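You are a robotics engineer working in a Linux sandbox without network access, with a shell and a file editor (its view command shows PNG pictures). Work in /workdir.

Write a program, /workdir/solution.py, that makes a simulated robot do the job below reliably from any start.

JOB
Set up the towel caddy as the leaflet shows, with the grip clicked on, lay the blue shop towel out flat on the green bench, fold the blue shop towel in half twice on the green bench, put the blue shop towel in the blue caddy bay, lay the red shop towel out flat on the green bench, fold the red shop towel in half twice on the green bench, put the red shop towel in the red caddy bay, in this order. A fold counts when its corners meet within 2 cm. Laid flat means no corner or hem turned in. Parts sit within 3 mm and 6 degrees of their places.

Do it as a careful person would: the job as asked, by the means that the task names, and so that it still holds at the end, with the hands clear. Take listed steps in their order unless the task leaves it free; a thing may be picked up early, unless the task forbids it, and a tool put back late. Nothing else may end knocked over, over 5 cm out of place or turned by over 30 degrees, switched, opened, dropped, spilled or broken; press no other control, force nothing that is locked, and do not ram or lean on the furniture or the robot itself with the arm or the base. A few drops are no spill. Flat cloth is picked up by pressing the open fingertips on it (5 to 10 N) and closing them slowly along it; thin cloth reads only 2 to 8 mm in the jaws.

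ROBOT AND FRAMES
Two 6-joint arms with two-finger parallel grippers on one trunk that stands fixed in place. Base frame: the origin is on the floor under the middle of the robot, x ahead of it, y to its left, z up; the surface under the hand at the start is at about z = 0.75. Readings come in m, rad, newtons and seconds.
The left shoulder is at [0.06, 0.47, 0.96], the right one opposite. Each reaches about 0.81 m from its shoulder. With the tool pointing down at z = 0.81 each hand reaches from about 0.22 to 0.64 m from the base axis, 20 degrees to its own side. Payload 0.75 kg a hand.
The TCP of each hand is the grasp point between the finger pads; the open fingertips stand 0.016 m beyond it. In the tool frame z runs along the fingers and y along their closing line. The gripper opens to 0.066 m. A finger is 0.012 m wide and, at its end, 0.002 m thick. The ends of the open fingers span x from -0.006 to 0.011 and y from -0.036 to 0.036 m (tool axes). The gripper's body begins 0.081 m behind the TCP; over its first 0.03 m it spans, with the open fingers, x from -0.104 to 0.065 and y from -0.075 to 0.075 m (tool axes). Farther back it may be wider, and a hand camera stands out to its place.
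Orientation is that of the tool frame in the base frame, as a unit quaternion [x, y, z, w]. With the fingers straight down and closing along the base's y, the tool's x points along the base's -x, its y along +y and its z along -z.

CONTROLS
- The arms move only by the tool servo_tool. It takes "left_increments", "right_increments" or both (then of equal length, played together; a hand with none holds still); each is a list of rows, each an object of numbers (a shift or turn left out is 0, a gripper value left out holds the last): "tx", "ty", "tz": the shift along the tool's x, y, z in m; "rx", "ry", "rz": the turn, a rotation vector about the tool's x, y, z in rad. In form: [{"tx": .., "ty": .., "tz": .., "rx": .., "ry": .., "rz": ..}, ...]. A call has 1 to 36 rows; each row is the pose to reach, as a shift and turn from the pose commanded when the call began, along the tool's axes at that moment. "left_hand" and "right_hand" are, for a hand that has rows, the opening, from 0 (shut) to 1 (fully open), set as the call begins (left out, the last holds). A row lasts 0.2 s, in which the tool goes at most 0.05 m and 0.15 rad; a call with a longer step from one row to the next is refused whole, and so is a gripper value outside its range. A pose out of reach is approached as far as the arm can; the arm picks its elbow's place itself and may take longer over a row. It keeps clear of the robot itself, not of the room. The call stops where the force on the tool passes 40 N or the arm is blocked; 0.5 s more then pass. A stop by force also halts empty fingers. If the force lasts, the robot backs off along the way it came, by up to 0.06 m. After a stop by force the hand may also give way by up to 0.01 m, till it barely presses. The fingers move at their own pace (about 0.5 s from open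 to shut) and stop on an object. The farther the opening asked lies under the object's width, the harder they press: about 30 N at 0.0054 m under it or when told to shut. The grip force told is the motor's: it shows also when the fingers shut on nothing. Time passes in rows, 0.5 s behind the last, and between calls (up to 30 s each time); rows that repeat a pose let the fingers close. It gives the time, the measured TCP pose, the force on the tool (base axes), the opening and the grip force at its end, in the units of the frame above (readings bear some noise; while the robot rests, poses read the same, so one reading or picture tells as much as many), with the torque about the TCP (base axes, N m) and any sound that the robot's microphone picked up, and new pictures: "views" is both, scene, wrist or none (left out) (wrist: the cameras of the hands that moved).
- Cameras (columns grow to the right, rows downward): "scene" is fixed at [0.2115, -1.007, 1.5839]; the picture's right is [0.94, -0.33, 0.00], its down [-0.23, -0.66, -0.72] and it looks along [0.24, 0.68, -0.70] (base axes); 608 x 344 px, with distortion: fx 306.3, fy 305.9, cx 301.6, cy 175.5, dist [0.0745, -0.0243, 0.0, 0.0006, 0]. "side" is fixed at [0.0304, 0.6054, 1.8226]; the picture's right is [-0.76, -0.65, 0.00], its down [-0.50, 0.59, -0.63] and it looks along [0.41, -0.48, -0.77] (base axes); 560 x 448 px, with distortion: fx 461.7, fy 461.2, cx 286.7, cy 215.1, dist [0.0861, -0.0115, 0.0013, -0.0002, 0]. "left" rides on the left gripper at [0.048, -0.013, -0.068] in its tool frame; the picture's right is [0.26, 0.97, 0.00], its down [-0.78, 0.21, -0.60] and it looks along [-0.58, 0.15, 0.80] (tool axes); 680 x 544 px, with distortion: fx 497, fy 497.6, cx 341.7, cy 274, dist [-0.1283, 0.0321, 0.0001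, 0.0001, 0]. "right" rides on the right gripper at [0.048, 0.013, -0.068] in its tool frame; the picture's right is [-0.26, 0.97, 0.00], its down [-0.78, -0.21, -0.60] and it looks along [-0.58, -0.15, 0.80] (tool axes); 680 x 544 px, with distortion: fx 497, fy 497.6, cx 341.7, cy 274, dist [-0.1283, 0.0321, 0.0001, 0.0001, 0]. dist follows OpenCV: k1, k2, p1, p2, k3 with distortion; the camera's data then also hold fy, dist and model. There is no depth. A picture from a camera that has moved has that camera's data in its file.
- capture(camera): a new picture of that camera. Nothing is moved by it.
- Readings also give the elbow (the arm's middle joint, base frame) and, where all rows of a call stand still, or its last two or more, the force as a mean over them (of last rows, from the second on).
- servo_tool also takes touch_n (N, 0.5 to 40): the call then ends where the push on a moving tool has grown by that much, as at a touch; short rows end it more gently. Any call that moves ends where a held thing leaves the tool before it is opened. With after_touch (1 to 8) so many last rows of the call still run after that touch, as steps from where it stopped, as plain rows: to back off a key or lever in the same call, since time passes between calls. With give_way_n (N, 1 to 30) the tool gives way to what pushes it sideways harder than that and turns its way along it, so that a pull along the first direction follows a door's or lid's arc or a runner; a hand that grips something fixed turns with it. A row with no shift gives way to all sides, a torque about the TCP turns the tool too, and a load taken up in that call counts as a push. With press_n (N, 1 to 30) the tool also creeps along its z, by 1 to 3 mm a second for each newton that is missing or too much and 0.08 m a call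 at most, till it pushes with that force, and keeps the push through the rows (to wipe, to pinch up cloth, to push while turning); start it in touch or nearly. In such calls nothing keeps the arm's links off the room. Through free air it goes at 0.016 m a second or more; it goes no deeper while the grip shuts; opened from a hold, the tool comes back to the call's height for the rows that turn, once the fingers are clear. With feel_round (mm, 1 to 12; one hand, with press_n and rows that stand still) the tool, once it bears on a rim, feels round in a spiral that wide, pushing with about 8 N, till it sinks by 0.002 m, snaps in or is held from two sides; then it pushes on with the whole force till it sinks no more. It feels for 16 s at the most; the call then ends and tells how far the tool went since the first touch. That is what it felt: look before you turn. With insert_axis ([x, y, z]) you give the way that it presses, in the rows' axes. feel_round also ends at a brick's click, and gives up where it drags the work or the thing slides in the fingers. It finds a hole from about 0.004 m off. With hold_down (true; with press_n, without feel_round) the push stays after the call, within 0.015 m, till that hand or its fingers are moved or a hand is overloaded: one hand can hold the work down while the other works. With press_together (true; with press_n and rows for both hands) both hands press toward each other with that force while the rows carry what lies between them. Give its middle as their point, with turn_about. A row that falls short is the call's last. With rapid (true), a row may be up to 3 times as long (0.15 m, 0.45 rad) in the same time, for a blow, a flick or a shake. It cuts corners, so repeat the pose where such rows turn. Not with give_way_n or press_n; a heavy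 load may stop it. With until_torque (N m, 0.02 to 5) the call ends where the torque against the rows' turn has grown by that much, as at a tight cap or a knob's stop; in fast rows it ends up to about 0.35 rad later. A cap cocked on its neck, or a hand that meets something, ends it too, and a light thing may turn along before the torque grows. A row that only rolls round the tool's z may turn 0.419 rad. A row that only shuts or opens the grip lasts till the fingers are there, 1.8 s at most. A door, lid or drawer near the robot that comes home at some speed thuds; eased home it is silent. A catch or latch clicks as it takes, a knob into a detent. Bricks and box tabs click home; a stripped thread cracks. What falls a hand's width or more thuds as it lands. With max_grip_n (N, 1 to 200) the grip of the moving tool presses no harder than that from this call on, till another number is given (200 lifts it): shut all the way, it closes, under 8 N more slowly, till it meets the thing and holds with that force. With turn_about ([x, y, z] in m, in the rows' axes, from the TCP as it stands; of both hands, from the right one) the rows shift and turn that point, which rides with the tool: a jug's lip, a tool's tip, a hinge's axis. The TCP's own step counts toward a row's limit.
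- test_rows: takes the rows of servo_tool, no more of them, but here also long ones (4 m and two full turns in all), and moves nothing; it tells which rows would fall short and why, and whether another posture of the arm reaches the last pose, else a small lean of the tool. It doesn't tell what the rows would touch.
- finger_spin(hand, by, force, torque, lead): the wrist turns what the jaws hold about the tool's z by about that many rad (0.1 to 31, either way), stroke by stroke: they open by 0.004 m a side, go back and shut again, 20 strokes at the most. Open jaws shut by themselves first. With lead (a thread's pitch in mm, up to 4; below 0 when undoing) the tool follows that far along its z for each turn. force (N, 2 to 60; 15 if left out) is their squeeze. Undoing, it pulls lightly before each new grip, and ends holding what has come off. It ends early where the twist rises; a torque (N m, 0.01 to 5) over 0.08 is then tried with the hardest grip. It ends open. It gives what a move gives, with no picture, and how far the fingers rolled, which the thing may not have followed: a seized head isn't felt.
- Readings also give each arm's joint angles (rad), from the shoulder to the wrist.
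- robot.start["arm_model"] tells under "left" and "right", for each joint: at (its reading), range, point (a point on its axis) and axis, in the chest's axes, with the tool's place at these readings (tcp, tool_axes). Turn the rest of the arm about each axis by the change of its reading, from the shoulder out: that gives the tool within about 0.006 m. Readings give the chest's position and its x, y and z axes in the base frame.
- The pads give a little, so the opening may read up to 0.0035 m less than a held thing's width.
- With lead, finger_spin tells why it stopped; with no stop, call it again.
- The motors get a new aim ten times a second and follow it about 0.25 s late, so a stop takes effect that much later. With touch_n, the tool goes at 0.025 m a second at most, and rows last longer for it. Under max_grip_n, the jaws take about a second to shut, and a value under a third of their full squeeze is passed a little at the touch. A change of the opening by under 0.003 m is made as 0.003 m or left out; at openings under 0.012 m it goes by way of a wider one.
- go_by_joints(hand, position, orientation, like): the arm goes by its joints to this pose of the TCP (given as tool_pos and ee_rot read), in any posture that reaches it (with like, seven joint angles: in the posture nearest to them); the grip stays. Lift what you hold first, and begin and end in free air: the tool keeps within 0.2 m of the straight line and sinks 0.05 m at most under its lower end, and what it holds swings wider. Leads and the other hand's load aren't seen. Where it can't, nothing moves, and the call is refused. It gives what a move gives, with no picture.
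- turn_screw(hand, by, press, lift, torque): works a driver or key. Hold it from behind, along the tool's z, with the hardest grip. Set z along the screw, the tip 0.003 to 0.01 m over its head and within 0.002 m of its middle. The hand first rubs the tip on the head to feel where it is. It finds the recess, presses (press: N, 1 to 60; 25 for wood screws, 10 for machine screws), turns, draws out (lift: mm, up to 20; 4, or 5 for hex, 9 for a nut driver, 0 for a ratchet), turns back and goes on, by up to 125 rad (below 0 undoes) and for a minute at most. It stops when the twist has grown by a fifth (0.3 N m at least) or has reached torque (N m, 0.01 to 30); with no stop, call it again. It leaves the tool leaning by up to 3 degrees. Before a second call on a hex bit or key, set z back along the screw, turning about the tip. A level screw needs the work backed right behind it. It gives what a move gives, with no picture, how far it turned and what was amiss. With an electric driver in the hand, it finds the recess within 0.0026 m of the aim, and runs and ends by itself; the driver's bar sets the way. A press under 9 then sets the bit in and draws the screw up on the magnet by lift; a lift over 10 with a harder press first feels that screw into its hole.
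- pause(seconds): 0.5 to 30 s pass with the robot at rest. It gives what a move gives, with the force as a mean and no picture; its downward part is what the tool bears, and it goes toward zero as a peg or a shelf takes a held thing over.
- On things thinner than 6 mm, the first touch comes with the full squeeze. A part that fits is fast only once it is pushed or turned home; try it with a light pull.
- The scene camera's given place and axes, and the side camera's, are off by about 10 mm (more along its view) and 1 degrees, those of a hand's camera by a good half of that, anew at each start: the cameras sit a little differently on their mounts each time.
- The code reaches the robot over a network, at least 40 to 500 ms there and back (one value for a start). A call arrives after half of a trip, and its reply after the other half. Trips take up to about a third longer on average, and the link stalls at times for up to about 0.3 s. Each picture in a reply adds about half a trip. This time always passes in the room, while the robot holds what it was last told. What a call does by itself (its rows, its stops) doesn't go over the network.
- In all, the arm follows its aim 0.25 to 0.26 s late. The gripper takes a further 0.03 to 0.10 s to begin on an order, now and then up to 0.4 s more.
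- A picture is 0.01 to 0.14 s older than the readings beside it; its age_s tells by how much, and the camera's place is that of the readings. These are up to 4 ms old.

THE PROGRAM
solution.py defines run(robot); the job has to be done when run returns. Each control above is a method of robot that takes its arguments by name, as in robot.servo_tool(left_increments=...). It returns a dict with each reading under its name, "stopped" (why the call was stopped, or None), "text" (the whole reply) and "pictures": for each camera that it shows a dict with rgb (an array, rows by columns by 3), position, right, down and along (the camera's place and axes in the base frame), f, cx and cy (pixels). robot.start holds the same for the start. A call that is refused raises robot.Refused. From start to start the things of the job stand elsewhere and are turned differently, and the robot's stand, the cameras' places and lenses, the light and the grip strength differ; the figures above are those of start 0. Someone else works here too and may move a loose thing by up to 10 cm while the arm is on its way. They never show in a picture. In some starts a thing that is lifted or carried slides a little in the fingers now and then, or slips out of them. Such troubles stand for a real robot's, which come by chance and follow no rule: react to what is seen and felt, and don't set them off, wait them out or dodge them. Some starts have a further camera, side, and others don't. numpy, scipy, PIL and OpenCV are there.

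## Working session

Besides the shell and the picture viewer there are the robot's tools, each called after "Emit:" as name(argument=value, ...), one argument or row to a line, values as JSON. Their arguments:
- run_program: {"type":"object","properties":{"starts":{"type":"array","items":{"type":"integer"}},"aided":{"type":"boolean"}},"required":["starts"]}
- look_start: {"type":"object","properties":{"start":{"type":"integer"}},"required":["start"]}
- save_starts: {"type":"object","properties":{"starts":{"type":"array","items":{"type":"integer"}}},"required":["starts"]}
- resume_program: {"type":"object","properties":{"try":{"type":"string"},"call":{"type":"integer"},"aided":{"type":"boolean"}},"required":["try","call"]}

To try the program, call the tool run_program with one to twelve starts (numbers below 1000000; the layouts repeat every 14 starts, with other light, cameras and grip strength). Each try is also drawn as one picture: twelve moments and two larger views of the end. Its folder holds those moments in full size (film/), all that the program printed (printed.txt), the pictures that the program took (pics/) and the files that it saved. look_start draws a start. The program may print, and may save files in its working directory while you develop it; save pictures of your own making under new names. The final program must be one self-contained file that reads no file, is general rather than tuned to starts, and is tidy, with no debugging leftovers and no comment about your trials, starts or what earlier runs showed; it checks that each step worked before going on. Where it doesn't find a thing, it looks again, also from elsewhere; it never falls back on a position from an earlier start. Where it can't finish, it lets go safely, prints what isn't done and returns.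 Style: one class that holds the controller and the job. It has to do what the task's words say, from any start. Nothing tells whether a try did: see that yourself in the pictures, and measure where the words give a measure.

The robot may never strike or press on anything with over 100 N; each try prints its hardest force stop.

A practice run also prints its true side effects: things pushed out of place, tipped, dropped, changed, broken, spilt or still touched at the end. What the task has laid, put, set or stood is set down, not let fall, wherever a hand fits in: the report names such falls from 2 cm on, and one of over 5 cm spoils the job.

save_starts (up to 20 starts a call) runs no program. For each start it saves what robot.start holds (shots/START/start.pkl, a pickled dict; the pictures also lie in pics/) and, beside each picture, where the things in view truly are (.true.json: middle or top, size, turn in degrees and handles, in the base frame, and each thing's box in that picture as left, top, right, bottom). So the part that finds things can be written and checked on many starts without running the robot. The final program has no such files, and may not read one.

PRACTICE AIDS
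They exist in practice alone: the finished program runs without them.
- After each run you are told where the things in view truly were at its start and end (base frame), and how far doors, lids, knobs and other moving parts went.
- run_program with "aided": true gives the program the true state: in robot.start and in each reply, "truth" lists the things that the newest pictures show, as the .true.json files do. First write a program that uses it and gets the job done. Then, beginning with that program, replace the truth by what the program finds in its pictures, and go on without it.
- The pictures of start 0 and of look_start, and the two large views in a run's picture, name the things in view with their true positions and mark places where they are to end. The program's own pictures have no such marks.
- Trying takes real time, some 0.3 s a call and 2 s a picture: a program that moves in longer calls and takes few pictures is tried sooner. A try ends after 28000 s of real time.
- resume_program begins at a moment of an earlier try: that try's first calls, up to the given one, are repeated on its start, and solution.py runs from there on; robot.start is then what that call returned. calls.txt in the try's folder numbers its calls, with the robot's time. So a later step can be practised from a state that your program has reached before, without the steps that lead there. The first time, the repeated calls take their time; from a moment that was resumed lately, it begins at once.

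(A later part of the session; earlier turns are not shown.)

```bash
cd /workdir; cat src/p7_towel.py
```

```text
    # -------------------------------------------------------------- handling a towel

    def can_work(self, hand, pose):
        """Whether the hand can be at this pose near the bench, clear of the room and of the robot's body."""
        return self.clear_of_room(pose) and body_of(pose)[:, 0].min() > 0.165 and self.posture(hand, pose) is not None

    def holds_cloth(self, hand):
        return 0.0009 < self.width(hand) < 0.02

    def approach(self, towel, poses, opening):
        """Brings the hands over their poses, by way of a look. Tells whether the towel is still as it was."""
        middle = np.mean([pose[0] for pose in poses.values()], 0)
        for hand in HANDS:
            if hand not in poses:
                self.park(hand)
        for hand, pose in poses.items():
            self.jump(hand, (pose[0] + 0.08 * UP + 0.02 * unit(pose[0] - middle), pose[1]))
        self.move({hand: raised(pose, 0.07) for hand, pose in poses.items()}, grip=dict.fromkeys(poses, opening))
        return all(self.unmoved(towel, self.look(hand), fingertips_of(pose)) for hand, pose in poses.items())

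    def touch_down(self, poses, force):
        """Lowers the fingertips onto the cloth at the poses and presses them on it."""
        self.move({hand: raised(pose, 0.025) for hand, pose in poses.items()})
        push = np.outer([0, 0, 0, 0.4, 0.8, 1], -force * UP)
        self.follow({hand: [raised(pose, z) for z in (0.016, 0.007, 0.002, 0, 0, 0)] for hand, pose in poses.items()},
                    forces=dict.fromkeys(poses, push))

    def let_go(self, hands, opening=0.45):
        """Opens the hands by stages and lifts them off the cloth."""
        self.follow({hand: [self.arms[hand].goal] * 3 for hand in hands}, grip=dict.fromkeys(hands, opening))
        self.follow({hand: [raised(self.arms[hand].goal, z) for z in (0.005, 0.01)] for hand in hands})
        self.move({hand: [self.arms[hand].goal[0] + z * UP for z in (0.005, 0.08)] for hand in hands}, speed=0.1,
                  grip=dict.fromkeys(hands, 1.0))

    def slide_towel(self, towel, point, goal, angle):
        """Slides the towel under two fingertips so that it turns by the angle and its point comes to the goal.

        Returns it as it then lies.
        """
        depth = ndimage.distance_transform_edt(towel.inner)
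        deep = towel.points[depth > 0.6 * depth.max()]
        middle = at(deep[np.argmin(np.linalg.norm(deep - towel.centre, axis=1))], 0)
        axis = bearing(np.linalg.eigh(np.cov(towel.points[towel.inner][:, :2].T))[1][:, 1])
        end, options = goal + turn(angle * UP) @ (middle - point), []

        def least_leaning(hand, yaw, share):
            poses = (fingertips_over(middle + share * (end - middle), hand_down(yaw + share * angle, pitch), 0.002)
                     for pitch in (0, 0.12, -0.12, 0.24, -0.24, 0.36, -0.36))
            return next((pose for pose in poses if self.can_work(hand, pose) and self.can_work(hand, raised(pose, 0.1))), None)

        for hand, yaw in itertools.product(HANDS, axis + np.arange(8) * np.pi / 4):
            path = list(itertools.takewhile(bool, (least_leaning(hand, yaw, k / 12) for k in range(13))))
            rolls = np.array([self.posture(hand, pose)[5] for pose in path])
            path = path[:min([len(path), *(np.flatnonzero(np.abs(np.diff(rolls)) > 1) + 1)])]
            if len(path) > 1:
                awkward = 0.9 * np.cos(yaw - axis) ** 2 + 0.1 * np.abs(rolls).max() + 10 * max(1 + pose[1][2, 2] for pose in path)
                options.append((len(path) - awkward, hand, path))
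        if not options:
            return towel
        _, hand, path = max(options, key=lambda option: option[0])
        if self.approach(towel, {hand: path[0]}, 1.0):
            self.move({hand: raised(path[0], 0.03)})
            for level in (0.018, 0.012, 0.006, 0.0):
                self.follow({hand: [raised(path[0], level)] * 2}, forces={hand: -2 * UP})
                height = self.pose(hand)[0][2] - path[0][0][2]
                if height > level + 0.001:
                    break
            self.log("slide", hand, len(path), np.degrees(angle), level, height)
            self.move({hand: [raised(pose, max(level, height - 0.001)) for pose in path]}, speed=0.1, rest=1,
                      forces={hand: -3 * UP})
            self.move({hand: self.pose(hand)[0] + 0.09 * UP})
            self.laid = turn(angle * (len(path) - 1) / 12 * UP) @ self.laid
        return self.find_towel(towel.colour, fingertips_of(self.pose(hand)))

    @staticmethod
    def grip_pose(grip, inside=0.0, height=0.0, tilt=0.0):
        """The tool's pose with its fingertips this far inward of the grip's point; tilt points them inward."""
        rotation = turn(tilt * np.cross(grip.inward, UP)) @ hand_down(bearing(grip.along), grip.pitch)
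        return fingertips_over(grip.point + inside * grip.inward, rotation, grip.point[2] - BENCH_Z + height)

    def plan_grips(self, spots, least=0.0, sweep=0.0):
        """Grips at spots, given for each hand as a point, the way the hand faces and the way into the cloth.

        Each hand leans as little as it may. None if the hands cannot be there together.
        """
        choices = [[grip for pitch in np.arange(least, 0.76, 0.05)
                    for grip in [SimpleNamespace(point=point, along=along, inward=inward, pitch=pitch)]
                    if all(self.can_work(hand, self.grip_pose(grip, *off)) for off in itertools.product({0, -sweep}, (0, 0.09)))]
                   for hand, (point, along, inward) in spots.items()]
        ways = np.array([heading(angle) for angle in np.arange(0, np.pi, 0.2)]).T
        for grips in sorted(itertools.product(*choices), key=lambda grips: sum(grip.pitch ** 2 for grip in grips)):
            spans = [body_of(self.grip_pose(grip)) @ ways for grip in grips]
            if len(grips) == 1 or (spans[0].min(0) - spans[1].max(0)).max() > 0.005:
                return dict(zip(spots, grips))
        return None

    def plan_tow(self, routes):
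        """The poses of shut fingertips that press on the cloth along routes of points, as far as they can go."""
        def spot(hand, point, swivel):
            shoulder = self.arms[hand].points[1]
            along = heading(bearing(point - shoulder) - np.sign(shoulder[1]) * swivel)
            return point + 0.005 * along, along, np.cross(UP, along)

        best = []
        for swivels in itertools.product((0.4, 0.0, 0.8), repeat=len(routes)):
            plans = (self.plan_grips({hand: spot(hand, *stop) for hand, *stop in zip(routes, stops, swivels)}, 0.25)
                     for stops in zip(*routes.values()) if min(stop[0] for stop in stops) > 0.26)
            best = max(best, list(itertools.takewhile(bool, plans)), key=len)
            if len(best) == min(map(len, routes.values())):
                break
        return {hand: [self.grip_pose(plan[hand]) for plan in best] for hand in routes} if len(best) > 1 else None

    def tow(self, towel, paths):
        """Draws the cloth along the bench under the fingertips; that leaves no crease. Returns the towel as it then lies."""
        poses, place = {hand: path[0] for hand, path in paths.items()}, towel.centre
        if self.approach(towel, poses, 0.0):
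            self.touch_down(poses, 5)
            self.move({hand: path[1:] for hand, path in paths.items()}, speed=0.1, rest=1, forces=dict.fromkeys(paths, -5 * UP))
            self.log("towed", [(gap(path[-1], self.pose(hand))[:3] * 1000, fingertips_of(path[-1]) * 1000) for hand, path in paths.items()])
            self.move({hand: self.pose(hand)[0] + 0.09 * UP for hand in paths})
            ends = np.mean([path[-1][0] for path in paths.values()], 0)
            place = ends + 0.08 * unit(towel.centre - ends)
        self.hold(list(paths), grip=dict.fromkeys(paths, 1.0))
        return self.find_towel(towel.colour, place)

    def pinch(self, towel, grips, bite, plies=1, ease=None):
        """Pinches up so many plies at each grip. Tells whether every hand holds them and no more."""
        poses, hands = {hand: self.grip_pose(grip) for hand, grip in grips.items()}, list(grips)
        if not self.approach(towel, poses, bite / JAW):
            return False
        self.touch_down(poses, 7)
        if ease:
            self.hold(hands, 2, grip=dict.fromkeys(hands, ease / JAW), max_grip_n=30)
            self.follow({hand: [raised(pose, TUNE.rise)] * 2 for hand, pose in poses.items()})
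        if self.hold(hands, 2, grip=dict.fromkeys(hands, 0.0), max_grip_n=30):
            self.hold(hands, 2, grip=dict.fromkeys(hands, 0.0))
        thickest = 0.003 + 0.002 * plies
        jammed = [hand for hand in hands if self.width(hand) > thickest]
        if jammed and bite > 0.035:
            self.log("jammed", [self.width(hand) for hand in grips])
            self.hold(jammed, 2, grip=dict.fromkeys(jammed, 0.4))
            self.hold(jammed, 2, grip=dict.fromkeys(jammed, 0.0))
        self.log("pinched", ease, [(gap(poses[hand], self.pose(hand))[:3] * 1000, self.width(hand), grips[hand].pitch) for hand in grips])
        return all(self.holds_cloth(hand) and (self.width(hand) < thickest or plies > 1) for hand in hands)

    def sweep(self, grips, widths, tilt, force):
        """Takes the pressed fingers through these widths: the inner one stands still at the grip's point,
        and the outer one sweeps over the cloth."""
        def poses(width):
            return {hand: self.grip_pose(grip, -width / 2, -width / 2 * np.sin(tilt), tilt)
                    for hand, grip in grips.items()}

        self.touch_down(poses(widths[0]), force)
        for width in widths[1:]:
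            self.follow({hand: [pose] for hand, pose in poses(width).items()}, forces=dict.fromkeys(grips, -force * UP),
                        grip=dict.fromkeys(grips, width / JAW * (width > 0.011)), max_grip_n=30)
        self.hold(list(grips), 2)
        self.log("swept", [(gap(poses(widths[-1])[hand], self.pose(hand))[:3] * 1000, self.width(hand)) for hand in grips])

    def carry(self, routes, speed):
        """Moves held cloth; after a stop it goes on to the routes' ends. Tells whether every hand still holds it."""
        if self.move(routes, speed):
            self.move({hand: route[-1] for hand, route in routes.items()}, speed)
        return all(map(self.holds_cloth, routes))

    def choose_hem(self, towel, boldness):
        """The two corners that most likely end one hem, the left hand's first, and whether that hem is to be
        the far one (1) or the near one (-1). None if there are no such corners."""
        options = []
        for first, second in itertools.permutations(self.corners_of(towel)[:6], 2):
            side = self.side_of(towel, first.index, second.index)
            if 0.11 < side.span < SIDE + 0.015 and side.length < 1.1 * SIDE and max(first.doubt, second.doubt) < 3:
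                way = 1 if side.outward[0] > -0.3 else -1
                doubt = (first.doubt + second.doubt + side.blur / 5 + 15 * side.bulge.max() - 33 * side.bulge.min()
                         + 0.3 * (1 - way * side.outward[0]) - 1.5 * side.span + boldness * self.chance.normal())
                options.append((doubt, (first, second)[::-way], way))
        options.sort(key=lambda option: option[0])
        self.log("pairs", [(o[0], o[1][0].point[:2], o[1][1].point[:2]) for o in options[:3]])
        return options[0][1:] if options else None

    def grips_on_hem(self, corners, way):
        """Grips that close across the hem just inside its two corners, or None.

        Where another layer lies in the way of that, the hand closes across the corner's other leg.
        """
        spots = {}
        for hand, corner, other, side in zip(HANDS, corners, corners[::-1], (-way, way)):
            chord, legs = bearing(other.point - corner.point), {1: corner.ahead, -1: corner.behind}
            if False:
                side, along = -side, legs[-side]
                point = corner.point + TUNE.edge * along
                self.log("other leg", hand, corner.covered)
            else:
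                along = heading(chord + np.clip(wrap(bearing(legs[side]) - chord), -0.6, 0.6))
                point = corner.point + INSET * along
                along = heading(bearing(along) + np.clip(wrap(chord - bearing(along)), -0.35, 0.35))
            spots[hand] = (point + 0.012 * side * np.cross(UP, along), along, side * np.cross(UP, along))
        return self.plan_grips(spots, 0.2)

    def stretch(self, towel, corners, way):
        """Tows the corners apart till their hem lies straight between the arms.

        Returns the towel as it then lies and the hem's ends; those are None if the corners did not come along.
        """
        ends = [at((0.39 + 0.1 * way, WORK[1] + side * 0.127), 0) for side in (1, -1)]
        paths = self.plan_tow({hand: np.linspace(corner.point + 0.009 * unit(corner.ahead + corner.behind), end, 6)
                               for hand, corner, end in zip(HANDS, corners, ends)})
        if not paths:
            return self.slide_towel(towel, towel.centre, WORK, 0.0), None
        towel = self.tow(towel, paths)
        tips = [int(np.argmax(towel.outline @ (0.6 * way, side, 0) - 0.5 * np.linalg.norm(towel.outline - end, axis=1)))
                for side, end in zip((1, -1), ends)]
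        misses = np.linalg.norm(towel.outline[tips] - ends, axis=1)
        self.log("stretched", len(paths["left"]), misses * 1000, towel.outline[tips] * 1000)
        return towel, self.corners_of(towel, tips) if misses.max() < 0.05 else None

    def tease(self, towel, corners):
        """Draws out the first of these corners that a hand can reach. Returns the towel as it then lies."""
        for corner in corners:
            outward = -unit(corner.ahead + corner.behind)
            route = corner.point + np.outer([-0.009, 0.02, 0.05], outward)
            ahead = np.linalg.norm(towel.points - corner.point - 0.04 * outward, axis=2) < 0.025
            if towel.ground[ahead].mean() > 0.85 and route[0][0] > 0.26:
                for hand in HANDS[::1 if corner.point[1] > WORK[1] else -1]:
                    paths = self.plan_tow({hand: route})
                    if paths:
                        return self.tow(towel, paths)
        return towel

    def lay_out(self, grips, way):
        """Lifts the held hem till the towel hangs, draws it taut and lays it down away from the robot (way 1)
        or toward it (-1)."""
        def route(stops, half):
            pitch = 0.2 + 7 * max(0.0, 0.1 - half) * (len(grips) - 1)
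            return {hand: [fingertips_over((x, WORK[1] + side * half),
                                           turn([0, -far * (way < 0), 0]) @ hand_down(-side * np.pi / 2, pitch + 0.5 * far)
                                           @ turn([0, 0, -getattr(grips[hand], "swing", 0)]), height)
                           for run, height in stops for x in [WORK[0] + way * run]
                           for far in [np.clip(x - 0.35, 0, 1) * (0.3 + 7 * height)]]
                    for hand in grips for side in [1 if hand == "left" else -1]}

        def half_span():
            tips = [fingertips_of(self.pose(hand)) for hand in grips]
            return np.linalg.norm(tips[0] - tips[-1]) / 2

        widest = (SIDE / 2 - INSET - 0.001) * (len(grips) - 1)
        half = min(half_span(), widest)
        start = {hand: self.pose(hand) for hand in grips}
        if not self.carry({hand: [raised(pose, 0.07)] for hand, pose in start.items()}, 0.1):
            self.log("lost early", [self.width(hand) for hand in grips])
            self.move({hand: raised(pose, 0.006) for hand, pose in start.items()}, 0.1)
            return
        self.carry(route(LIFT[:1], half), 0.2)
        while half < widest and half - half_span() < 0.004:
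            half = min(half + 0.006, widest)
            self.follow({hand: stops * 2 for hand, stops in route(LIFT[:1], half).items()})
            self.log("taut", half * 1000, half_span() * 1000)
        half = min(half, half_span() + 0.003)
        self.carry(route(LIFT[1:], half), 0.2)
        self.log("hanging", half * 1000, [self.width(hand) for hand in grips])
        self.hold(list(grips), 3)
        self.carry(route(LAY, half), 0.15)
        self.laid = way * heading(0.0)

    def grip_in_caddy(self, towel):
        """A grip in the middle of a towel that lies in or on the caddy, away from the walls. None if it lies clear."""
        u, v, _ = np.moveaxis(np.abs((towel.points - self.caddy[0]) @ self.caddy[1]), 2, 0)
        beyond = np.maximum(u - CADDY_U, v - CADDY_V)
        if (towel.inner & (beyond < -0.01)).sum() < 2500:
            return None
        free = (beyond < -0.035) & (u > 0.08) | (beyond > 0.03)
        k = np.unravel_index(np.argmax(ndimage.distance_transform_edt(towel.inner) * free), free.shape)
        along, inward, _ = self.caddy[1].T
        return self.plan_grips({"right": (at(towel.points[k], (FLOOR + 0.002) * (beyond[k] < 0)), along, inward)})

    def spread(self, towel, boldness):
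        """Takes the towel by a hem and lays it out, or does what makes that possible. Returns it as it then lies.

        boldness is how far chance may overrule the choice of the hem.
        """
        grips, way, plies = self.grip_in_caddy(towel), 1, 8
        if not grips:
            if np.linalg.norm(towel.centre - WORK) > 0.15:
                if TUNE.tease:
                    towel = self.tease(towel, self.corners_of(towel)[:1])
                hem = self.choose_hem(towel, 0.0)
                angle = wrap(-np.pi / 2 - bearing(hem[0][1].point - hem[0][0].point)) if hem else 0.0
                towel = self.slide_towel(towel, towel.centre, WORK, np.clip(angle, -0.8, 0.8))
                if TUNE.again:
                    hem = self.choose_hem(towel, 0.0)
                    towel = self.tease(towel, [corner for corner in hem[0] if max(corner.covered.values()) > 0.015] if hem else [])
                return towel
            hem = self.choose_hem(towel, boldness)
            if not hem:
                return self.tease(towel, self.chance.permutation(self.corners_of(towel)[:3]))
            (left, right), way = hem
            grips, plies = self.grips_on_hem((left, right), way), 1
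            if not grips and towel.area < 0.04 and not boldness:
                angle = wrap(-np.pi / 2 - bearing(right.point - left.point))
                return self.slide_towel(towel, (left.point + right.point) / 2, WORK + [0.06 * way - 0.03, 0, 0], angle)
            if not grips:
                towel, corners = self.stretch(towel, (left, right), way)
                grips = corners and self.grips_on_hem(corners, way)
            if not grips:
                return towel
        place = towel.centre
        if self.pinch(towel, grips, 0.032, plies):
            self.lay_out(grips, way)
            place = WORK
        self.let_go(list(grips))
        return self.find_towel(towel.colour, place)

    def square_of(self, towel, width):
        """The towel's corners, from the far right one anticlockwise with a side of this width as the far one,
        and the turn that would square it to the robot."""
        quad = self.quad_of(towel)
        sides = np.roll(quad.corners, -1, 0) - quad.corners
        angles = [wrap(np.pi / 2 - bearing(sides[k] - sides[k - 2])) for k in range(4)]
        far = min(range(4), key=lambda k: abs(angles[k]) + 9 * (abs(quad.sides[k] - width) > 0.06))
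        return np.roll(quad.corners, -far, 0), angles[far]

    def smooth(self, towel, far):
        """Strokes the two near or far corners of the spread towel outward. Returns it as it then lies."""
        far_right, far_left, near_left, near_right = self.square_of(towel, SIDE)[0]
        pair, spots = (far_left, far_right) if far else (near_left, near_right), {}
        for hand, corner, other in zip(HANDS, pair, pair[::-1]):
            along = unit(other - corner)
            across = unit(towel.centre - corner - (towel.centre - corner) @ along * along)
            inward, along = np.cos(0.6) * across + np.sin(0.6) * along, np.cos(0.6) * along - np.sin(0.6) * across
            spots[hand] = (corner + 0.003 * along + 0.048 * inward, along, inward)
        grips = self.plan_grips(spots, 0.35 if far else 0.1, JAW / 2)
        self.log("smooth", grips and [grip.pitch for grip in grips.values()])
        if grips and self.approach(towel, {hand: self.grip_pose(grip) for hand, grip in grips.items()}, 0.0):
            self.sweep(grips, np.linspace(0.004, 0.064, 6), -0.015, 3)
            self.move({hand: self.pose(hand)[0] + 0.08 * UP for hand in HANDS}, speed=0.15)
        return self.find_towel(towel.colour, towel.centre)

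    def fold(self, towel, folds):
        """Folds the towel in half, or first slides it to where that can be done. Returns it as it then lies.

        Both hands pinch up its middle, so that the halves hang side by side, and draw them down onto the bench.
        """
        (far_right, far_left, near_left, near_right), angle = self.square_of(towel, SIDE / (folds + 1))
        way, spots = TUNE.way if folds else -np.sign(self.laid[0]), []
        for side, far, near in ((-1, far_left, near_left), (1, far_right, near_right)):
            ahead = unit(far - near)
            inward = side * np.cross(UP, ahead)
            spot = (far + near) / 2 + 0.03 * inward
            before, behind, beside = (self.span_of(towel, spot, axis) for axis in (ahead, -ahead, -inward))
            creased = -way * (2 * TUNE.shift if folds else np.clip(SIDE - before - behind, 0, 0.008))
            spots.append(spot + (before - behind + creased) / 2 * ahead + (TUNE.insets[folds] - beside) * inward)
            self.log("spans", before * 1000, behind * 1000, beside * 1000, spots[-1] * 1000)
        left, right = spots
        along = unit(right - left)
        ahead = np.cross(UP, along)
        grips = self.plan_grips({"left": (left, along, ahead), "right": (right, -along, ahead)}, 0.35)
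        if not grips or abs(angle) > 0.4:
            return self.slide_towel(towel, towel.centre, WORK, angle)
        middle, length, place = (left + right) / 2, SIDE / 2 - 0.014 * (folds + 1), towel.centre
        square, start = turn((-np.pi / 2 - bearing(along)) * UP), 0.395 - way * 0.115
        stops = []
        for (run, height), most in zip(DRAPES[folds], LEANS * (TUNE.lean if folds else 1)):
            for lean in np.r_[most:0:-0.1, 0]:
                poses = {hand: fingertips_over((start + way * length * run, WORK[1], 0) + square @ (grip.point - middle),
                                               turn([0, way * lean, 0]) @ square @ self.grip_pose(grip)[1], length * height)
                         for hand, grip in grips.items()}
                if all(self.can_work(hand, pose) for hand, pose in poses.items()):
                    break
            stops.append(poses)
        if self.pinch(towel, grips, TUNE.bites[folds], folds + 1, TUNE.ease[folds]):
            self.truth("pinched")
            self.carry({hand: [self.grip_pose(grip, 0, 0.06), self.grip_pose(grip, 0, DRAPES[folds][0][1] * length)]
                        for hand, grip in grips.items()}, 0.12)
            self.hold(HANDS, 2)
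            self.truth("plumb")
            self.carry({hand: [stops[0][hand]] for hand in HANDS}, 0.12)
            self.hold(HANDS, 2)
            self.truth("hanging")
            self.carry({hand: [stop[hand] for stop in stops[1:]] for hand in HANDS}, 0.12)
            self.log("widths", [self.width(hand) for hand in HANDS])
            self.laid = way * heading(0.0)
            place = (start + way * (length * DRAPES[folds][-1][0] - SIDE / 4), WORK[1])
        self.let_go(HANDS, 0.25)
        return self.find_towel(towel.colour, place)

    def stow(self, towel):
        """Scoops up the folded towel by its spine and draws it over the caddy's side into its bay, or first
        slides it to where that can be done. Returns it as it then lies, or None once it is in the bay."""
        self.park("left")
        self.survey(BAY_VIEWS[towel.colour][:1])
        corners, angle = self.square_of(towel, SIDE / 2)
        inward = min((heading(k * np.pi / 2 - angle) for k in range(4)), key=lambda way: way @ self.laid)
        stage = compose(self.caddy, placed(LABELS[towel.colour], STAGE))[0]
        angle = wrap(bearing(self.caddy[1][:, 1]) - bearing(inward))
        point = towel.centre + (TUNE.scoop - self.span_of(towel, towel.centre, -inward)) * inward
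        grips = self.plan_grips({"right": (at(point, 0.003), np.cross(inward, UP), inward)}, 0.0, JAW / 2)
        self.log("stage", angle, (towel.centre - stage) * 1000, bool(grips))
        if not grips or abs(angle) > 0.2 or np.linalg.norm(towel.centre - stage) > 0.025:
            return self.slide_towel(towel, towel.centre, stage, angle)
        grip, wide = grips["right"], min(TUNE.scoop + 0.01, 0.064)
        if self.approach(towel, {"right": self.grip_pose(grip, -wide / 2)}, wide / JAW):
            self.sweep(grips, np.linspace(wide, 0.01, 6), TUNE.tilt, TUNE.force)
            self.truth("scooped")
            if self.holds_cloth("right"):
                route = [compose(self.caddy, fingertips_at((LABELS[towel.colour], v, z), hand_down(0.0))) for v, z in STOW]
                self.carry({"right": route[:3]}, 0.07)
                self.truth("on rim")
                self.carry({"right": route[3:]}, 0.07)
                self.truth("in bay")
                self.log("width", self.width("right"))
        self.let_go(["right"], TUNE.release)
        return None if self.is_stowed(towel.colour) else self.find_towel(towel.colour, stage)

    def is_stowed(self, colour):
        """Whether the towel lies folded within its bay."""
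        self.park("left")
        views = self.survey(BAY_VIEWS[colour])
        middle = compose(self.caddy, placed(LABELS[colour]))[0]
        towel = self.outline_towel(colour, views, middle, FLOOR + 0.006)
        if not towel:
            return False
        self.seen(towel, views)
        u, v, _ = np.abs((self.quad_of(towel).corners - middle) @ self.caddy[1]).max(0)
        return self.folds_of(towel) == 2 and u < 0.099 and v < CADDY_V

    def put_away(self, colour):
        """Lays the towel out, folds it twice and stows it. What comes next is read from how it lies."""
        towel, folds, tries, strokes = self.find_towel(colour), None, 0, 0
        for _ in range(TUNE.steps):
            seen = self.folds_of(towel)
            if folds is not None and seen not in (folds, folds + 1) and not TUNE.redo and folds:
                break
            folds = seen if seen == 0 or (folds is not None and seen in (folds, folds + 1)) else None
            self.log("STATE", colour, folds)
            self.mark(f"{colour}_{self.robot.n}")
            try:
                if folds is None:
                    if tries > TUNE.passes:
                        break
                    tries, strokes = tries + 1, 0
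                    towel = self.spread(towel, 0.3 * max(0, tries - 5))
                elif folds == 0 and strokes < 2:
                    strokes += 1
                    towel = self.smooth(towel, strokes == 2)
                elif folds >= TUNE.until:
                    return
                elif folds < 2:
                    towel = self.fold(towel, folds)
                else:
                    towel = self.stow(towel)
                    if not towel:
                        return
            except (JobError, self.robot.Refused) as trouble:
                self.log("TROUBLE", trouble)
                self.set_down()
                towel = self.find_towel(colour, towel.centre)
        raise JobError(f"the {colour} towel is not folded and stowed")

    def set_down(self):
        """Lowers whatever cloth the hands hold, lets it go and takes them out of the way."""
        holding = [hand for hand in HANDS if self.holds_cloth(hand)]
        for hand in holding:
            pose = self.pose(hand)
            u, v, _ = np.abs((fingertips_of(pose) - self.caddy[0]) @ self.caddy[1])
            lowest = BENCH_Z + 0.015 + RIM * (u < CADDY_U + 0.04 and v < CADDY_V + 0.04)
            self.try_move(hand, raised(pose, min(0.0, lowest - fingertips_of(pose)[2])))
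        for hand in holding:
            self.hold([hand], 2, grip={hand: 0.5})
        for hand in HANDS:
            if self.pose(hand)[0][2] < BENCH_Z + 0.1:
                self.try_move(hand, raised(self.pose(hand), 0.07))
            self.park(hand)

    def try_move(self, hand, pose):
        """Moves as far toward the pose as the hand can reach."""
        start = self.pose(hand)
        for share in (1.0, 0.7, 0.4):
            try:
                return self.move({hand: blend(start, pose, share)}, 0.1)
            except (JobError, self.robot.Refused):
                continue
        return None

    # ------------------------------------------------------------------------- job

    def retire(self, hand):
        """Sets down whatever the hand still holds and takes it out of the way."""
        self.move({hand: self.pose(hand)[0] + 0.05 * UP})
        self.park(hand)

    def run(self):
        steps = [("find the caddy", self.calibrate), ("set up the caddy", self.set_up_caddy),
                 ("put away the blue towel", lambda: self.put_away("blue")),
                 ("put away the red towel", lambda: self.put_away("red"))]
        while steps:
            try:
                steps[0][1]()
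            except (JobError, self.robot.Refused) as trouble:
                print(f"Stopped: {trouble}. Not done: {', '.join(name for name, _ in steps)}.")
                break
            steps.pop(0)
        for hand in HANDS:
            self.park(hand)


def run(robot):
    TowelJob(robot).run()
```

```bash
cd /workdir; cat src/p1_init.py src/p2_motion.py src/p6_towel_vision.py
```

```text
def project(view, camera, points):
    """Pixels of points, for the view's lens at this camera pose."""
    local = (np.reshape(points, (-1, 3)) - camera[0]) @ camera[1]
    x, y = local[:, :2].T / np.maximum(local[:, 2], 1e-3)
    r2 = np.minimum(x * x + y * y, 2.0)
    k1, k2, p1, p2 = view.dist[:4]
    radial = 1 + k1 * r2 + k2 * r2 * r2
    bent = np.c_[x * radial + 2 * p1 * x * y + p2 * (r2 + 2 * x * x),
                 y * radial + p1 * (r2 + 2 * y * y) + 2 * p2 * x * y]
    return bent * view.lens.diagonal()[:2] + view.lens[:2, 2]


def rays(view, pixels):
    """World directions of pixels."""
    flat = cv2.undistortPoints(np.reshape(pixels, (-1, 1, 2)).astype(float), view.lens, view.dist)[:, 0]
    return np.c_[flat, np.ones(len(flat))] @ view.camera[1].T


def on_level(view, pixels, height):
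    """Where pixels lie if they are at this height over the bench."""
    way = rays(view, pixels)
    return view.camera[0] + way * ((BENCH_Z + height - view.camera[0][2]) / way[:, 2:])


def sample(image, pixels):
    """The values of an image or a mask at pixels (a two-dimensional array of them), zero outside."""
    pixels = pixels.astype(np.float32)
    values = cv2.remap(image, pixels[..., 0], pixels[..., 1], cv2.INTER_LINEAR, borderValue=0)
    return values / np.float32(255 if image.ndim == 2 else 1)


def grid(low, high, step, height=0.0):
    """Points over the bench: rows run along x, columns along y."""
    x, y = np.meshgrid(np.arange(low[0], high[0], step), np.arange(low[1], high[1], step), indexing="ij")
    return np.dstack([x, y, np.full_like(x, BENCH_Z + height)])


def pixels_of(view, points):
    """The pixels of a grid of world points; those behind the camera lie far outside."""
    pixels = project(view, view.camera, points).reshape(*points.shape[:-1], 2)
    local = (points - view.camera[0]) @ view.camera[1]
    pixels[np.linalg.norm(local[..., :2], axis=-1) > 1.3 * local[..., 2]] = -100
    return pixels


def chroma(rgb, blur=0.8):
    """Log red/green, log blue/green and brightness."""
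    image = cv2.GaussianBlur(rgb.astype(np.float32), (0, 0), blur) + 2
    return np.log(image[..., 0] / image[..., 1]), np.log(image[..., 2] / image[..., 1]), image.max(2)


def edge(start, end, outward, inside, outside, spacing=0.004):
    """A straight edge of a model, between two kinds of colour."""
    start, end = np.array(start, float), np.array(end, float)
    length = np.linalg.norm(end - start)
    along = np.linspace(0.0015, length - 0.0015, max(3, int(length / spacing)))
    return SimpleNamespace(points=start + along[:, None] * unit(end - start), tangent=unit(end - start),
                           outward=np.array(outward, float), inside=inside, outside=outside)


class TowelJob:
    """The controller of both arms and the job they do."""

    def __init__(self, robot):
        self.robot = robot
        self.state = robot.start
        self.arms = {hand: self.make_arm(hand) for hand in HANDS}
        for hand, arm in self.arms.items():
            picture = robot.start["pictures"][hand]
            arm.command = arm.goal = self.read_pose(hand)
            arm.mount = arm.read_mount = compose(invert(arm.goal), self.read_camera(picture))
            arm.gains = self.white_balance(picture["rgb"])
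        self.caddy = self.held = None
        self.laid = heading(0.0)         # toward the edge by which the towel was last laid down
        self.chance = np.random.default_rng(0)

    # ------------------------------------------------------------------ kinematics

    def make_arm(self, hand):
        start = self.robot.start
        model = start["arm_model"][hand]
        chest, axes = np.array(start["chest position"]), np.array(start["chest axes"]).T
        limits = np.array(model["range"])[JOINTS]
        tool = Rotation.from_matrix(axes @ np.array(model["tool_axes"]).T).as_matrix()
        return SimpleNamespace(
            home=np.array(model["at"])[JOINTS], low=limits[:, 0], high=limits[:, 1],
            points=chest + np.array(model["point"])[JOINTS] @ axes.T,
            axes=unit(np.array(model["axis"])[JOINTS] @ axes.T),
            tool=(chest + axes @ np.array(model["tcp"]), tool),
            offset=np.zeros(6), base=(np.zeros(3), np.eye(3)), way=np.zeros(6), opening=1.0, lost=True)

    def forward(self, hand, q):
        """The tool's pose and Jacobian at these joint angles."""
        arm = self.arms[hand]
        (shift, rotation), axes, points = arm.base, [], []
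        for axis, point, angle in zip(arm.axes, arm.points, q - arm.home):
            axes.append(rotation @ axis)
            points.append(rotation @ point + shift)
            rotation = rotation @ turn(axis * angle)
            shift = points[-1] - rotation @ point
        pose = compose((shift, rotation), arm.tool)
        axes = np.array(axes)
        return pose, np.vstack([np.cross(axes, pose[0] - np.array(points)).T, axes.T])

    def inverse(self, hand, pose, seed):
        """Joint angles near the seed for this pose, and how far they miss it."""
        q = np.array(seed, float)
        for _ in range(40):
            now, jacobian = self.forward(hand, q)
            miss = gap(now, pose)
            if np.abs(miss).max() < 1e-5:
                break
            step = np.linalg.solve(jacobian.T @ jacobian + 1e-5 * np.eye(6), jacobian.T @ miss)
            q += step * min(1.0, 0.4 / np.abs(step).max())
        return q, np.abs(miss).max()

    def posture(self, hand, pose, margin=0.06):
        """Elbow-up joint angles for this pose, or None where it is not comfortably in reach."""
        arm = self.arms[hand]
        side = np.sign(arm.axes[0][2])
        wrist = pose[0] - 0.2 * pose[1][:, 2] - arm.points[1]
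        if np.linalg.norm(wrist) > 0.6 - margin / 8:
            return None
        azimuth = bearing(wrist)
        roll = wrap(azimuth - bearing(turn([0, 0, -np.pi / 2]) @ pose[1][:, 1]))
        q, miss = self.inverse(hand, pose, [side * azimuth, 0.3, 1.6, 0.0, 1.3, side * roll])
        inside = (q > arm.low + margin).all() and (q < arm.high - margin).all()
        return q if miss < 1e-4 and inside and q[4] > 0.25 else None

    def read_pose(self, hand):
        rotation = Rotation.from_quat(self.state[hand + "_ee_rot"]).as_matrix()
        return compose(self.arms[hand].base, (np.array(self.state[hand + "_tool_pos"]), rotation))

    def joints(self, hand):
        """The true joint angles: the motors' readings plus their calibrated offsets."""
        seed = np.array(self.state[hand + "_joint angles"])[JOINTS]
        return self.inverse(hand, self.read_pose(hand), seed)[0] + self.arms[hand].offset

    def pose(self, hand):
        return self.forward(hand, self.joints(hand))[0]

    def width(self, hand):
        return self.state[hand + "_gripper_width"]

    # ---------------------------------------------------------------------- motion

    @staticmethod
    def lag(q, way):
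        """How far each joint rests from its command after moving that way (sag and friction)."""
        upper, fore, tool = np.sin([q[1] + 0.197, q[1] + q[2], q[1] + q[2] + q[4]])
        rising = [-2.8, -13.8 + 8.9 * upper + 13.5 * fore + 4.9 * tool, -1.0, -2.3, -4.6, -2.9]
        falling = [2.8, 9.5 + 26.4 * upper + 19.2 * fore + 5.1 * tool, 14.5, 2.3, 3.0, 2.9]
        return (np.array(rising) * (1 + way) + np.array(falling) * (1 - way)) / 2000

    def commands(self, hand, path, forces):
        """Poses to command so that the soft arm follows the path and pushes with the forces."""
        arm = self.arms[hand]
        q = anchor = self.joints(hand)
        way, poses = arm.way.copy(), []
        for pose, force in zip(path, forces):
            q, miss = self.inverse(hand, pose, q)
            if miss > 1e-3 or (q < arm.low).any() or (q > arm.high).any():
                raise JobError(f"the {hand} hand cannot reach {np.round(pose[0], 2)}")
            moved = np.abs(q - anchor) > 0.0008
            way[moved], anchor = np.sign(q - anchor)[moved], np.where(moved, q, anchor)
            bend = self.forward(hand, q)[1][:3].T @ force / STIFFNESS
            poses.append(self.forward(hand, q - arm.offset - self.lag(q, way) + bend)[0])
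        return poses, way

    def servo(self, commands, grip=None, **options):
        """Plays commanded poses, as many for each hand. Returns why it stopped early, if it did."""
        queue = [{hand: self.arms[hand].command for hand in commands}]
        for poses in zip(*commands.values()):
            last, row = queue[-1], dict(zip(commands, poses))
            steps = [gap(last[hand], row[hand]) for hand in commands]
            parts = int(max(max(np.linalg.norm(s[:3]) / ROW_SHIFT, np.linalg.norm(s[3:]) / ROW_TURN)
                            for s in steps) / (2.9 if options.get("rapid") else 1)) + 1
            queue += [{hand: blend(last[hand], row[hand], k / parts) for hand in commands}
                      for k in range(1, parts + 1)]
        for first in range(1, len(queue), MAX_ROWS):
            rows, call = queue[first:first + MAX_ROWS], dict(options)
            for hand in commands:
                arm = self.arms[hand]
                shifts = [compose(invert(arm.command), row[hand]) for row in rows]
                call[hand + "_increments"] = [
                    dict(zip(("tx", "ty", "tz", "rx", "ry", "rz"), map(float, (*p, *turn_of(r)))))
                    for p, r in shifts]
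                if grip and hand in grip:
                    call[hand + "_hand"] = arm.opening = float(np.clip(grip[hand], 0, 1))
            self.state = self.robot.servo_tool(**call)
            for hand in commands:
                self.arms[hand].command = rows[-1][hand]
            stopped = self.state["stopped"] or next(
                (news for news in ("out of reach", "commanded pose") if news in self.state["text"]), None)
            if stopped:
                for hand in commands:
                    self.arms[hand].lost = True
                return stopped
        return None

    def jump(self, hand, pose, q=None):
        """Goes by the joints through free air; this also makes the commanded pose known again."""
        arm = self.arms[hand]
        q = self.posture(hand, pose, 0.02) if q is None else q
        if q is None:
            raise JobError(f"the {hand} hand cannot reach {np.round(pose[0], 2)}")
        way = q - self.joints(hand)
        way = np.sign(way) * (np.abs(way) > 0.003)
        motors = q - arm.offset - self.lag(q, way)
        command = self.forward(hand, motors)[0]
        position, rotation = compose(invert(arm.base), command)
        self.state = self.robot.go_by_joints(
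            hand=hand, position=position.tolist(), orientation=Rotation.from_matrix(rotation).as_quat().tolist(),
            like=np.insert(motors, 2, 0.0).tolist())
        arm.command, arm.goal, arm.way, arm.lost = command, pose, way, False

    def try_jump(self, hand, pose):
        """Jumps to the pose if there is a way, and tells whether there was."""
        try:
            self.jump(hand, pose)
        except (JobError, self.robot.Refused):
            return False
        return True

    def follow(self, paths, grip=None, forces=None, **options):
        """Follows one pose a row with each hand. Returns why it stopped early, if it did."""
        commands = {}
        for hand, path in paths.items():
            arm = self.arms[hand]
            if arm.lost:
                self.jump(hand, self.pose(hand), self.joints(hand))
            push = (forces or {}).get(hand, np.zeros(3))
            commands[hand], arm.way = self.commands(hand, path, np.broadcast_to(push, (len(path), 3)))
            arm.goal = path[-1]
        return self.servo(commands, grip, **options)

    def move(self, routes, speed=0.2, rest=0, **options):
        """Eases each hand through its waypoints (poses, or points at the same orientation)."""
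        legs = {}
        for hand, route in routes.items():
            legs[hand] = [self.pose(hand)]
            facing = self.arms[hand].goal[1]
            for stop in route if isinstance(route, list) else [route]:
                facing = stop[1] if isinstance(stop, tuple) else facing
                legs[hand].append(stop if isinstance(stop, tuple) else (np.array(stop, float), facing))
        times = np.max([[max(np.linalg.norm(step[:3]) / speed, np.linalg.norm(step[3:]) / 0.62, 0.01)
                         for step in map(gap, leg[:-1], leg[1:])] for leg in legs.values()], axis=0)
        marks = np.r_[0, np.cumsum(times)]
        count = int(np.ceil(marks[-1] / ROW_TIME)) + 1
        pace = np.minimum(1, np.minimum(np.arange(count) + 0.6, np.arange(count, 0, -1) - 0.4))
        places = np.interp(np.cumsum(pace) / pace.sum() * marks[-1], marks, np.arange(len(marks)))
        paths = {hand: [blend(leg[k], leg[k + 1], place - k)
                        for place in places for k in [min(int(place), len(leg) - 2)]] + [leg[-1]] * rest
                 for hand, leg in legs.items()}
        return self.follow(paths, **options)

    def hold(self, hands, rows=1, **options):
        """Keeps the commanded poses for some rows, as while the fingers move."""
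        return self.servo({hand: [self.arms[hand].command] * rows for hand in hands}, **options)


    # ---------------------------------------------------------------- seeing a towel

    def views_of(self, place, distance=0.42):
        """Views of a place on the bench from three sides; away from the middle, all by the nearer hand."""
        views = []
        for hand, slant in TOWEL_VIEWS:
            hand = hand if abs(place[1] - WORK[1]) < 0.13 else HANDS[int(place[1] < 0)]
            self.park(HANDS[hand == "left"])
            pose = self.vantage(hand, at(place, 0), distance, slant)
            if pose is not None and self.try_jump(hand, pose):
                if self.width(hand) < 0.06:
                    self.hold([hand], grip={hand: 1.0})
                views.append(self.look(hand))
        return views

    @staticmethod
    def votes_for(colour, view, points):
        """1 where the view shows cloth at the points, -1 where it shows the ground, else 0."""
        pixels = pixels_of(view, points)
        seen, cloth, green, wood = (sample(view.masks[kind], pixels) for kind in ("seen", colour, "green", "wood"))
        return cv2.GaussianBlur(seen * (cloth - np.maximum(green, wood) * (1 - cloth)), (0, 0), 0.8)

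    def outline_towel(self, colour, views, place, height=0.001):
        """The towel's footprint and its outline, anticlockwise in steps of a millimetre. None if there is none.

        A raised edge lies elsewhere in each view, a flat one doesn't; blur is that spread, in mm.
        """
        points = grid(np.subtract(place[:2], 0.3), np.add(place[:2], 0.3), 0.001, height)
        votes = np.array([self.votes_for(colour, view, points) for view in views])
        outer = (votes.max(0) > 0.3) & (points[..., 0] < 0.82) & (points[..., 1] < 0.53)
        inner = outer & (votes.min(0) > -0.3)
        most = cv2.morphologyEx((outer & (votes.mean(0) > 0.05)).astype(np.uint8), cv2.MORPH_OPEN, np.ones((3, 3)))
        contour = max(cv2.findContours(most, cv2.RETR_EXTERNAL, cv2.CHAIN_APPROX_NONE)[0], key=cv2.contourArea,
                      default=None)
        if contour is None or cv2.contourArea(contour) < 8000:
            return None
        most = cv2.drawContours(np.zeros_like(most), [contour], 0, 1, -1) > 0
        ring = ndimage.gaussian_filter1d(contour[:, 0, ::-1].astype(float), 1.2, axis=0, mode="wrap")
        lengths = np.r_[0, np.cumsum(np.linalg.norm(np.diff(ring, axis=0, append=ring[:1]), axis=1))]
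        ring = np.transpose([np.interp(np.arange(lengths[-1] - 0.5), lengths[:-1], x, period=lengths[-1])
                             for x in ring.T])
        outward = unit(np.roll(ring, -4, 0) - np.roll(ring, 4, 0))[:, ::-1] * [1, -1]
        blur = sum(ndimage.map_coordinates((outer & ~inner).astype(np.float32), (ring + k * outward).T, order=1)
                   for k in range(-7, 8))
        outline = at(points[0, 0], 0) + 0.001 * np.c_[ring + 0.5 * outward, np.zeros(len(ring))]
        return SimpleNamespace(colour=colour, points=points, inner=inner & most, outer=outer, outline=outline,
                               ground=votes.min(0) < -0.5, blur=blur, area=most.sum() * 1e-6, centre=at(points[most].mean(0), 0))

    def find_towel(self, colour, guess=None):
        """Looks for the towel, first where it is expected."""
        for place in ([] if guess is None else [guess]) + TOWEL_PLACES:
            for _ in range(3):
                views = self.views_of(place)
                towel = self.outline_towel(colour, views, place) if views else None
                if not towel:
                    break
                if np.linalg.norm(towel.centre[:2] - place[:2]) < 0.06 + max(0.0, 0.05 - towel.area):
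                    return self.seen(towel, views)
                place = towel.centre
        raise JobError(f"the {colour} towel is not to be seen")

    def unmoved(self, towel, view, point):
        """Whether the view shows the towel round this point as it was mapped."""
        near = np.linalg.norm(towel.points[..., :2] - point[:2], axis=2) < 0.045
        votes = self.votes_for(towel.colour, view, towel.points)
        cloth = votes[near & ndimage.binary_erosion(towel.inner, iterations=4)]
        ground = votes[near & ~ndimage.binary_dilation(towel.outer, iterations=4)]
        self.log("unmoved", len(cloth), (cloth < -0.5).mean(), len(ground), (ground > 0.5).mean() if len(ground) else 0)
        return (cloth < -0.5).sum() <= 0.12 * len(cloth) and (ground > 0.5).sum() <= 0.35 * len(ground) + 150

    @staticmethod
    def corners_of(towel, indices=None):
        """The outline's corners, or these points of it: their legs, and how unlike a flat corner of cloth they are."""
        def shifted(steps):
            return np.roll(towel.outline, -steps, 0)

        def covered(k, side, leg):
            """How far the outline leaves this leg outward, as it does where the leg runs under another layer."""
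            run = towel.outline[(k + side * np.arange(15, 76)) % len(towel.blur)]
            return ((run - run[0]) @ np.cross(leg, side * UP)).max()

        ahead, behind = unit(shifted(22) - shifted(5)), unit(shifted(-22) - shifted(-5))
        sine = np.cross(ahead, behind)[:, 2]
        angle = np.arctan2(sine, (ahead * behind).sum(1)) % (2 * np.pi)
        tips = shifted(5) + ahead * (np.cross(shifted(-5) - shifted(5), behind)[:, 2] / np.maximum(sine, 0.3))[:, None]
        blunt = np.linalg.norm(tips - towel.outline, axis=1)
        tip_blur, leg_blur = (ndimage.uniform_filter1d(towel.blur, size, mode="wrap") for size in (13, 45))
        doubt = np.abs(angle - np.pi / 2) / 0.45 + np.maximum(blunt - 0.002, 0) / 0.003 + tip_blur / 4 + leg_blur / 4
        if indices is None:
            indices = sorted(np.flatnonzero(doubt == ndimage.minimum_filter1d(doubt, 61, mode="wrap")), key=doubt.item)
        return [SimpleNamespace(index=k, point=towel.outline[k], ahead=ahead[k], behind=behind[k], doubt=doubt[k],
                                covered={1: covered(k, 1, ahead[k]), -1: covered(k, -1, behind[k])}) for k in indices]

    @staticmethod
    def side_of(towel, start, end):
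        """The outline from one of its points to another: its span, its length and blur, and how it bulges."""
        indices = (start + np.arange((end - start) % len(towel.blur) + 1)) % len(towel.blur)
        chord = towel.outline[end] - towel.outline[start]
        outward = np.cross(unit(chord), UP)
        return SimpleNamespace(span=np.linalg.norm(chord), length=0.001 * len(indices), blur=towel.blur[indices].mean(),
                               outward=outward, bulge=(towel.outline[indices] - towel.outline[start]) @ outward)

    def quad_of(self, towel):
        """The towel as a four-sided figure: its corners anticlockwise, and each side's span, blur and bend."""
        angle = np.radians(cv2.minAreaRect(towel.outline[:, :2].astype(np.float32))[2])
        tips = [int(np.argmax(towel.outline @ heading(angle + (k + 0.5) * np.pi / 2))) for k in range(4)]
        sides = [self.side_of(towel, *ends) for ends in zip(tips, np.roll(tips, -1))]
        spans, blurs, bends = np.transpose([(side.span, side.blur, np.percentile(np.abs(side.bulge), 90)) for side in sides])
        return SimpleNamespace(corners=towel.outline[tips], sides=spans, blurs=blurs, bends=bends)

    @staticmethod
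    def span_of(towel, point, way):
        """How far the towel reaches this way from a point on it."""
        ahead, beside = ((towel.outline - point) @ axis for axis in (way, np.cross(UP, way)))
        return np.median(ahead[(ahead > 0) & (np.abs(beside) < 0.012)])

    def folds_of(self, towel):
        """How often the towel is neatly folded in half, as far as its outline tells. None if it lies otherwise."""
        quad = self.quad_of(towel)
        if quad.sides.min() > SIDE - 0.028 and towel.area > 0.92 * SIDE ** 2 and quad.bends.max() < 0.0125:
            return 0
        for folds, width in ((1, SIDE), (2, SIDE / 2)):
            if np.abs(np.sort(quad.sides) - [SIDE / 2 - 0.01, SIDE / 2 - 0.005, width, width]).max() < 0.022:
                return folds
        return None
```

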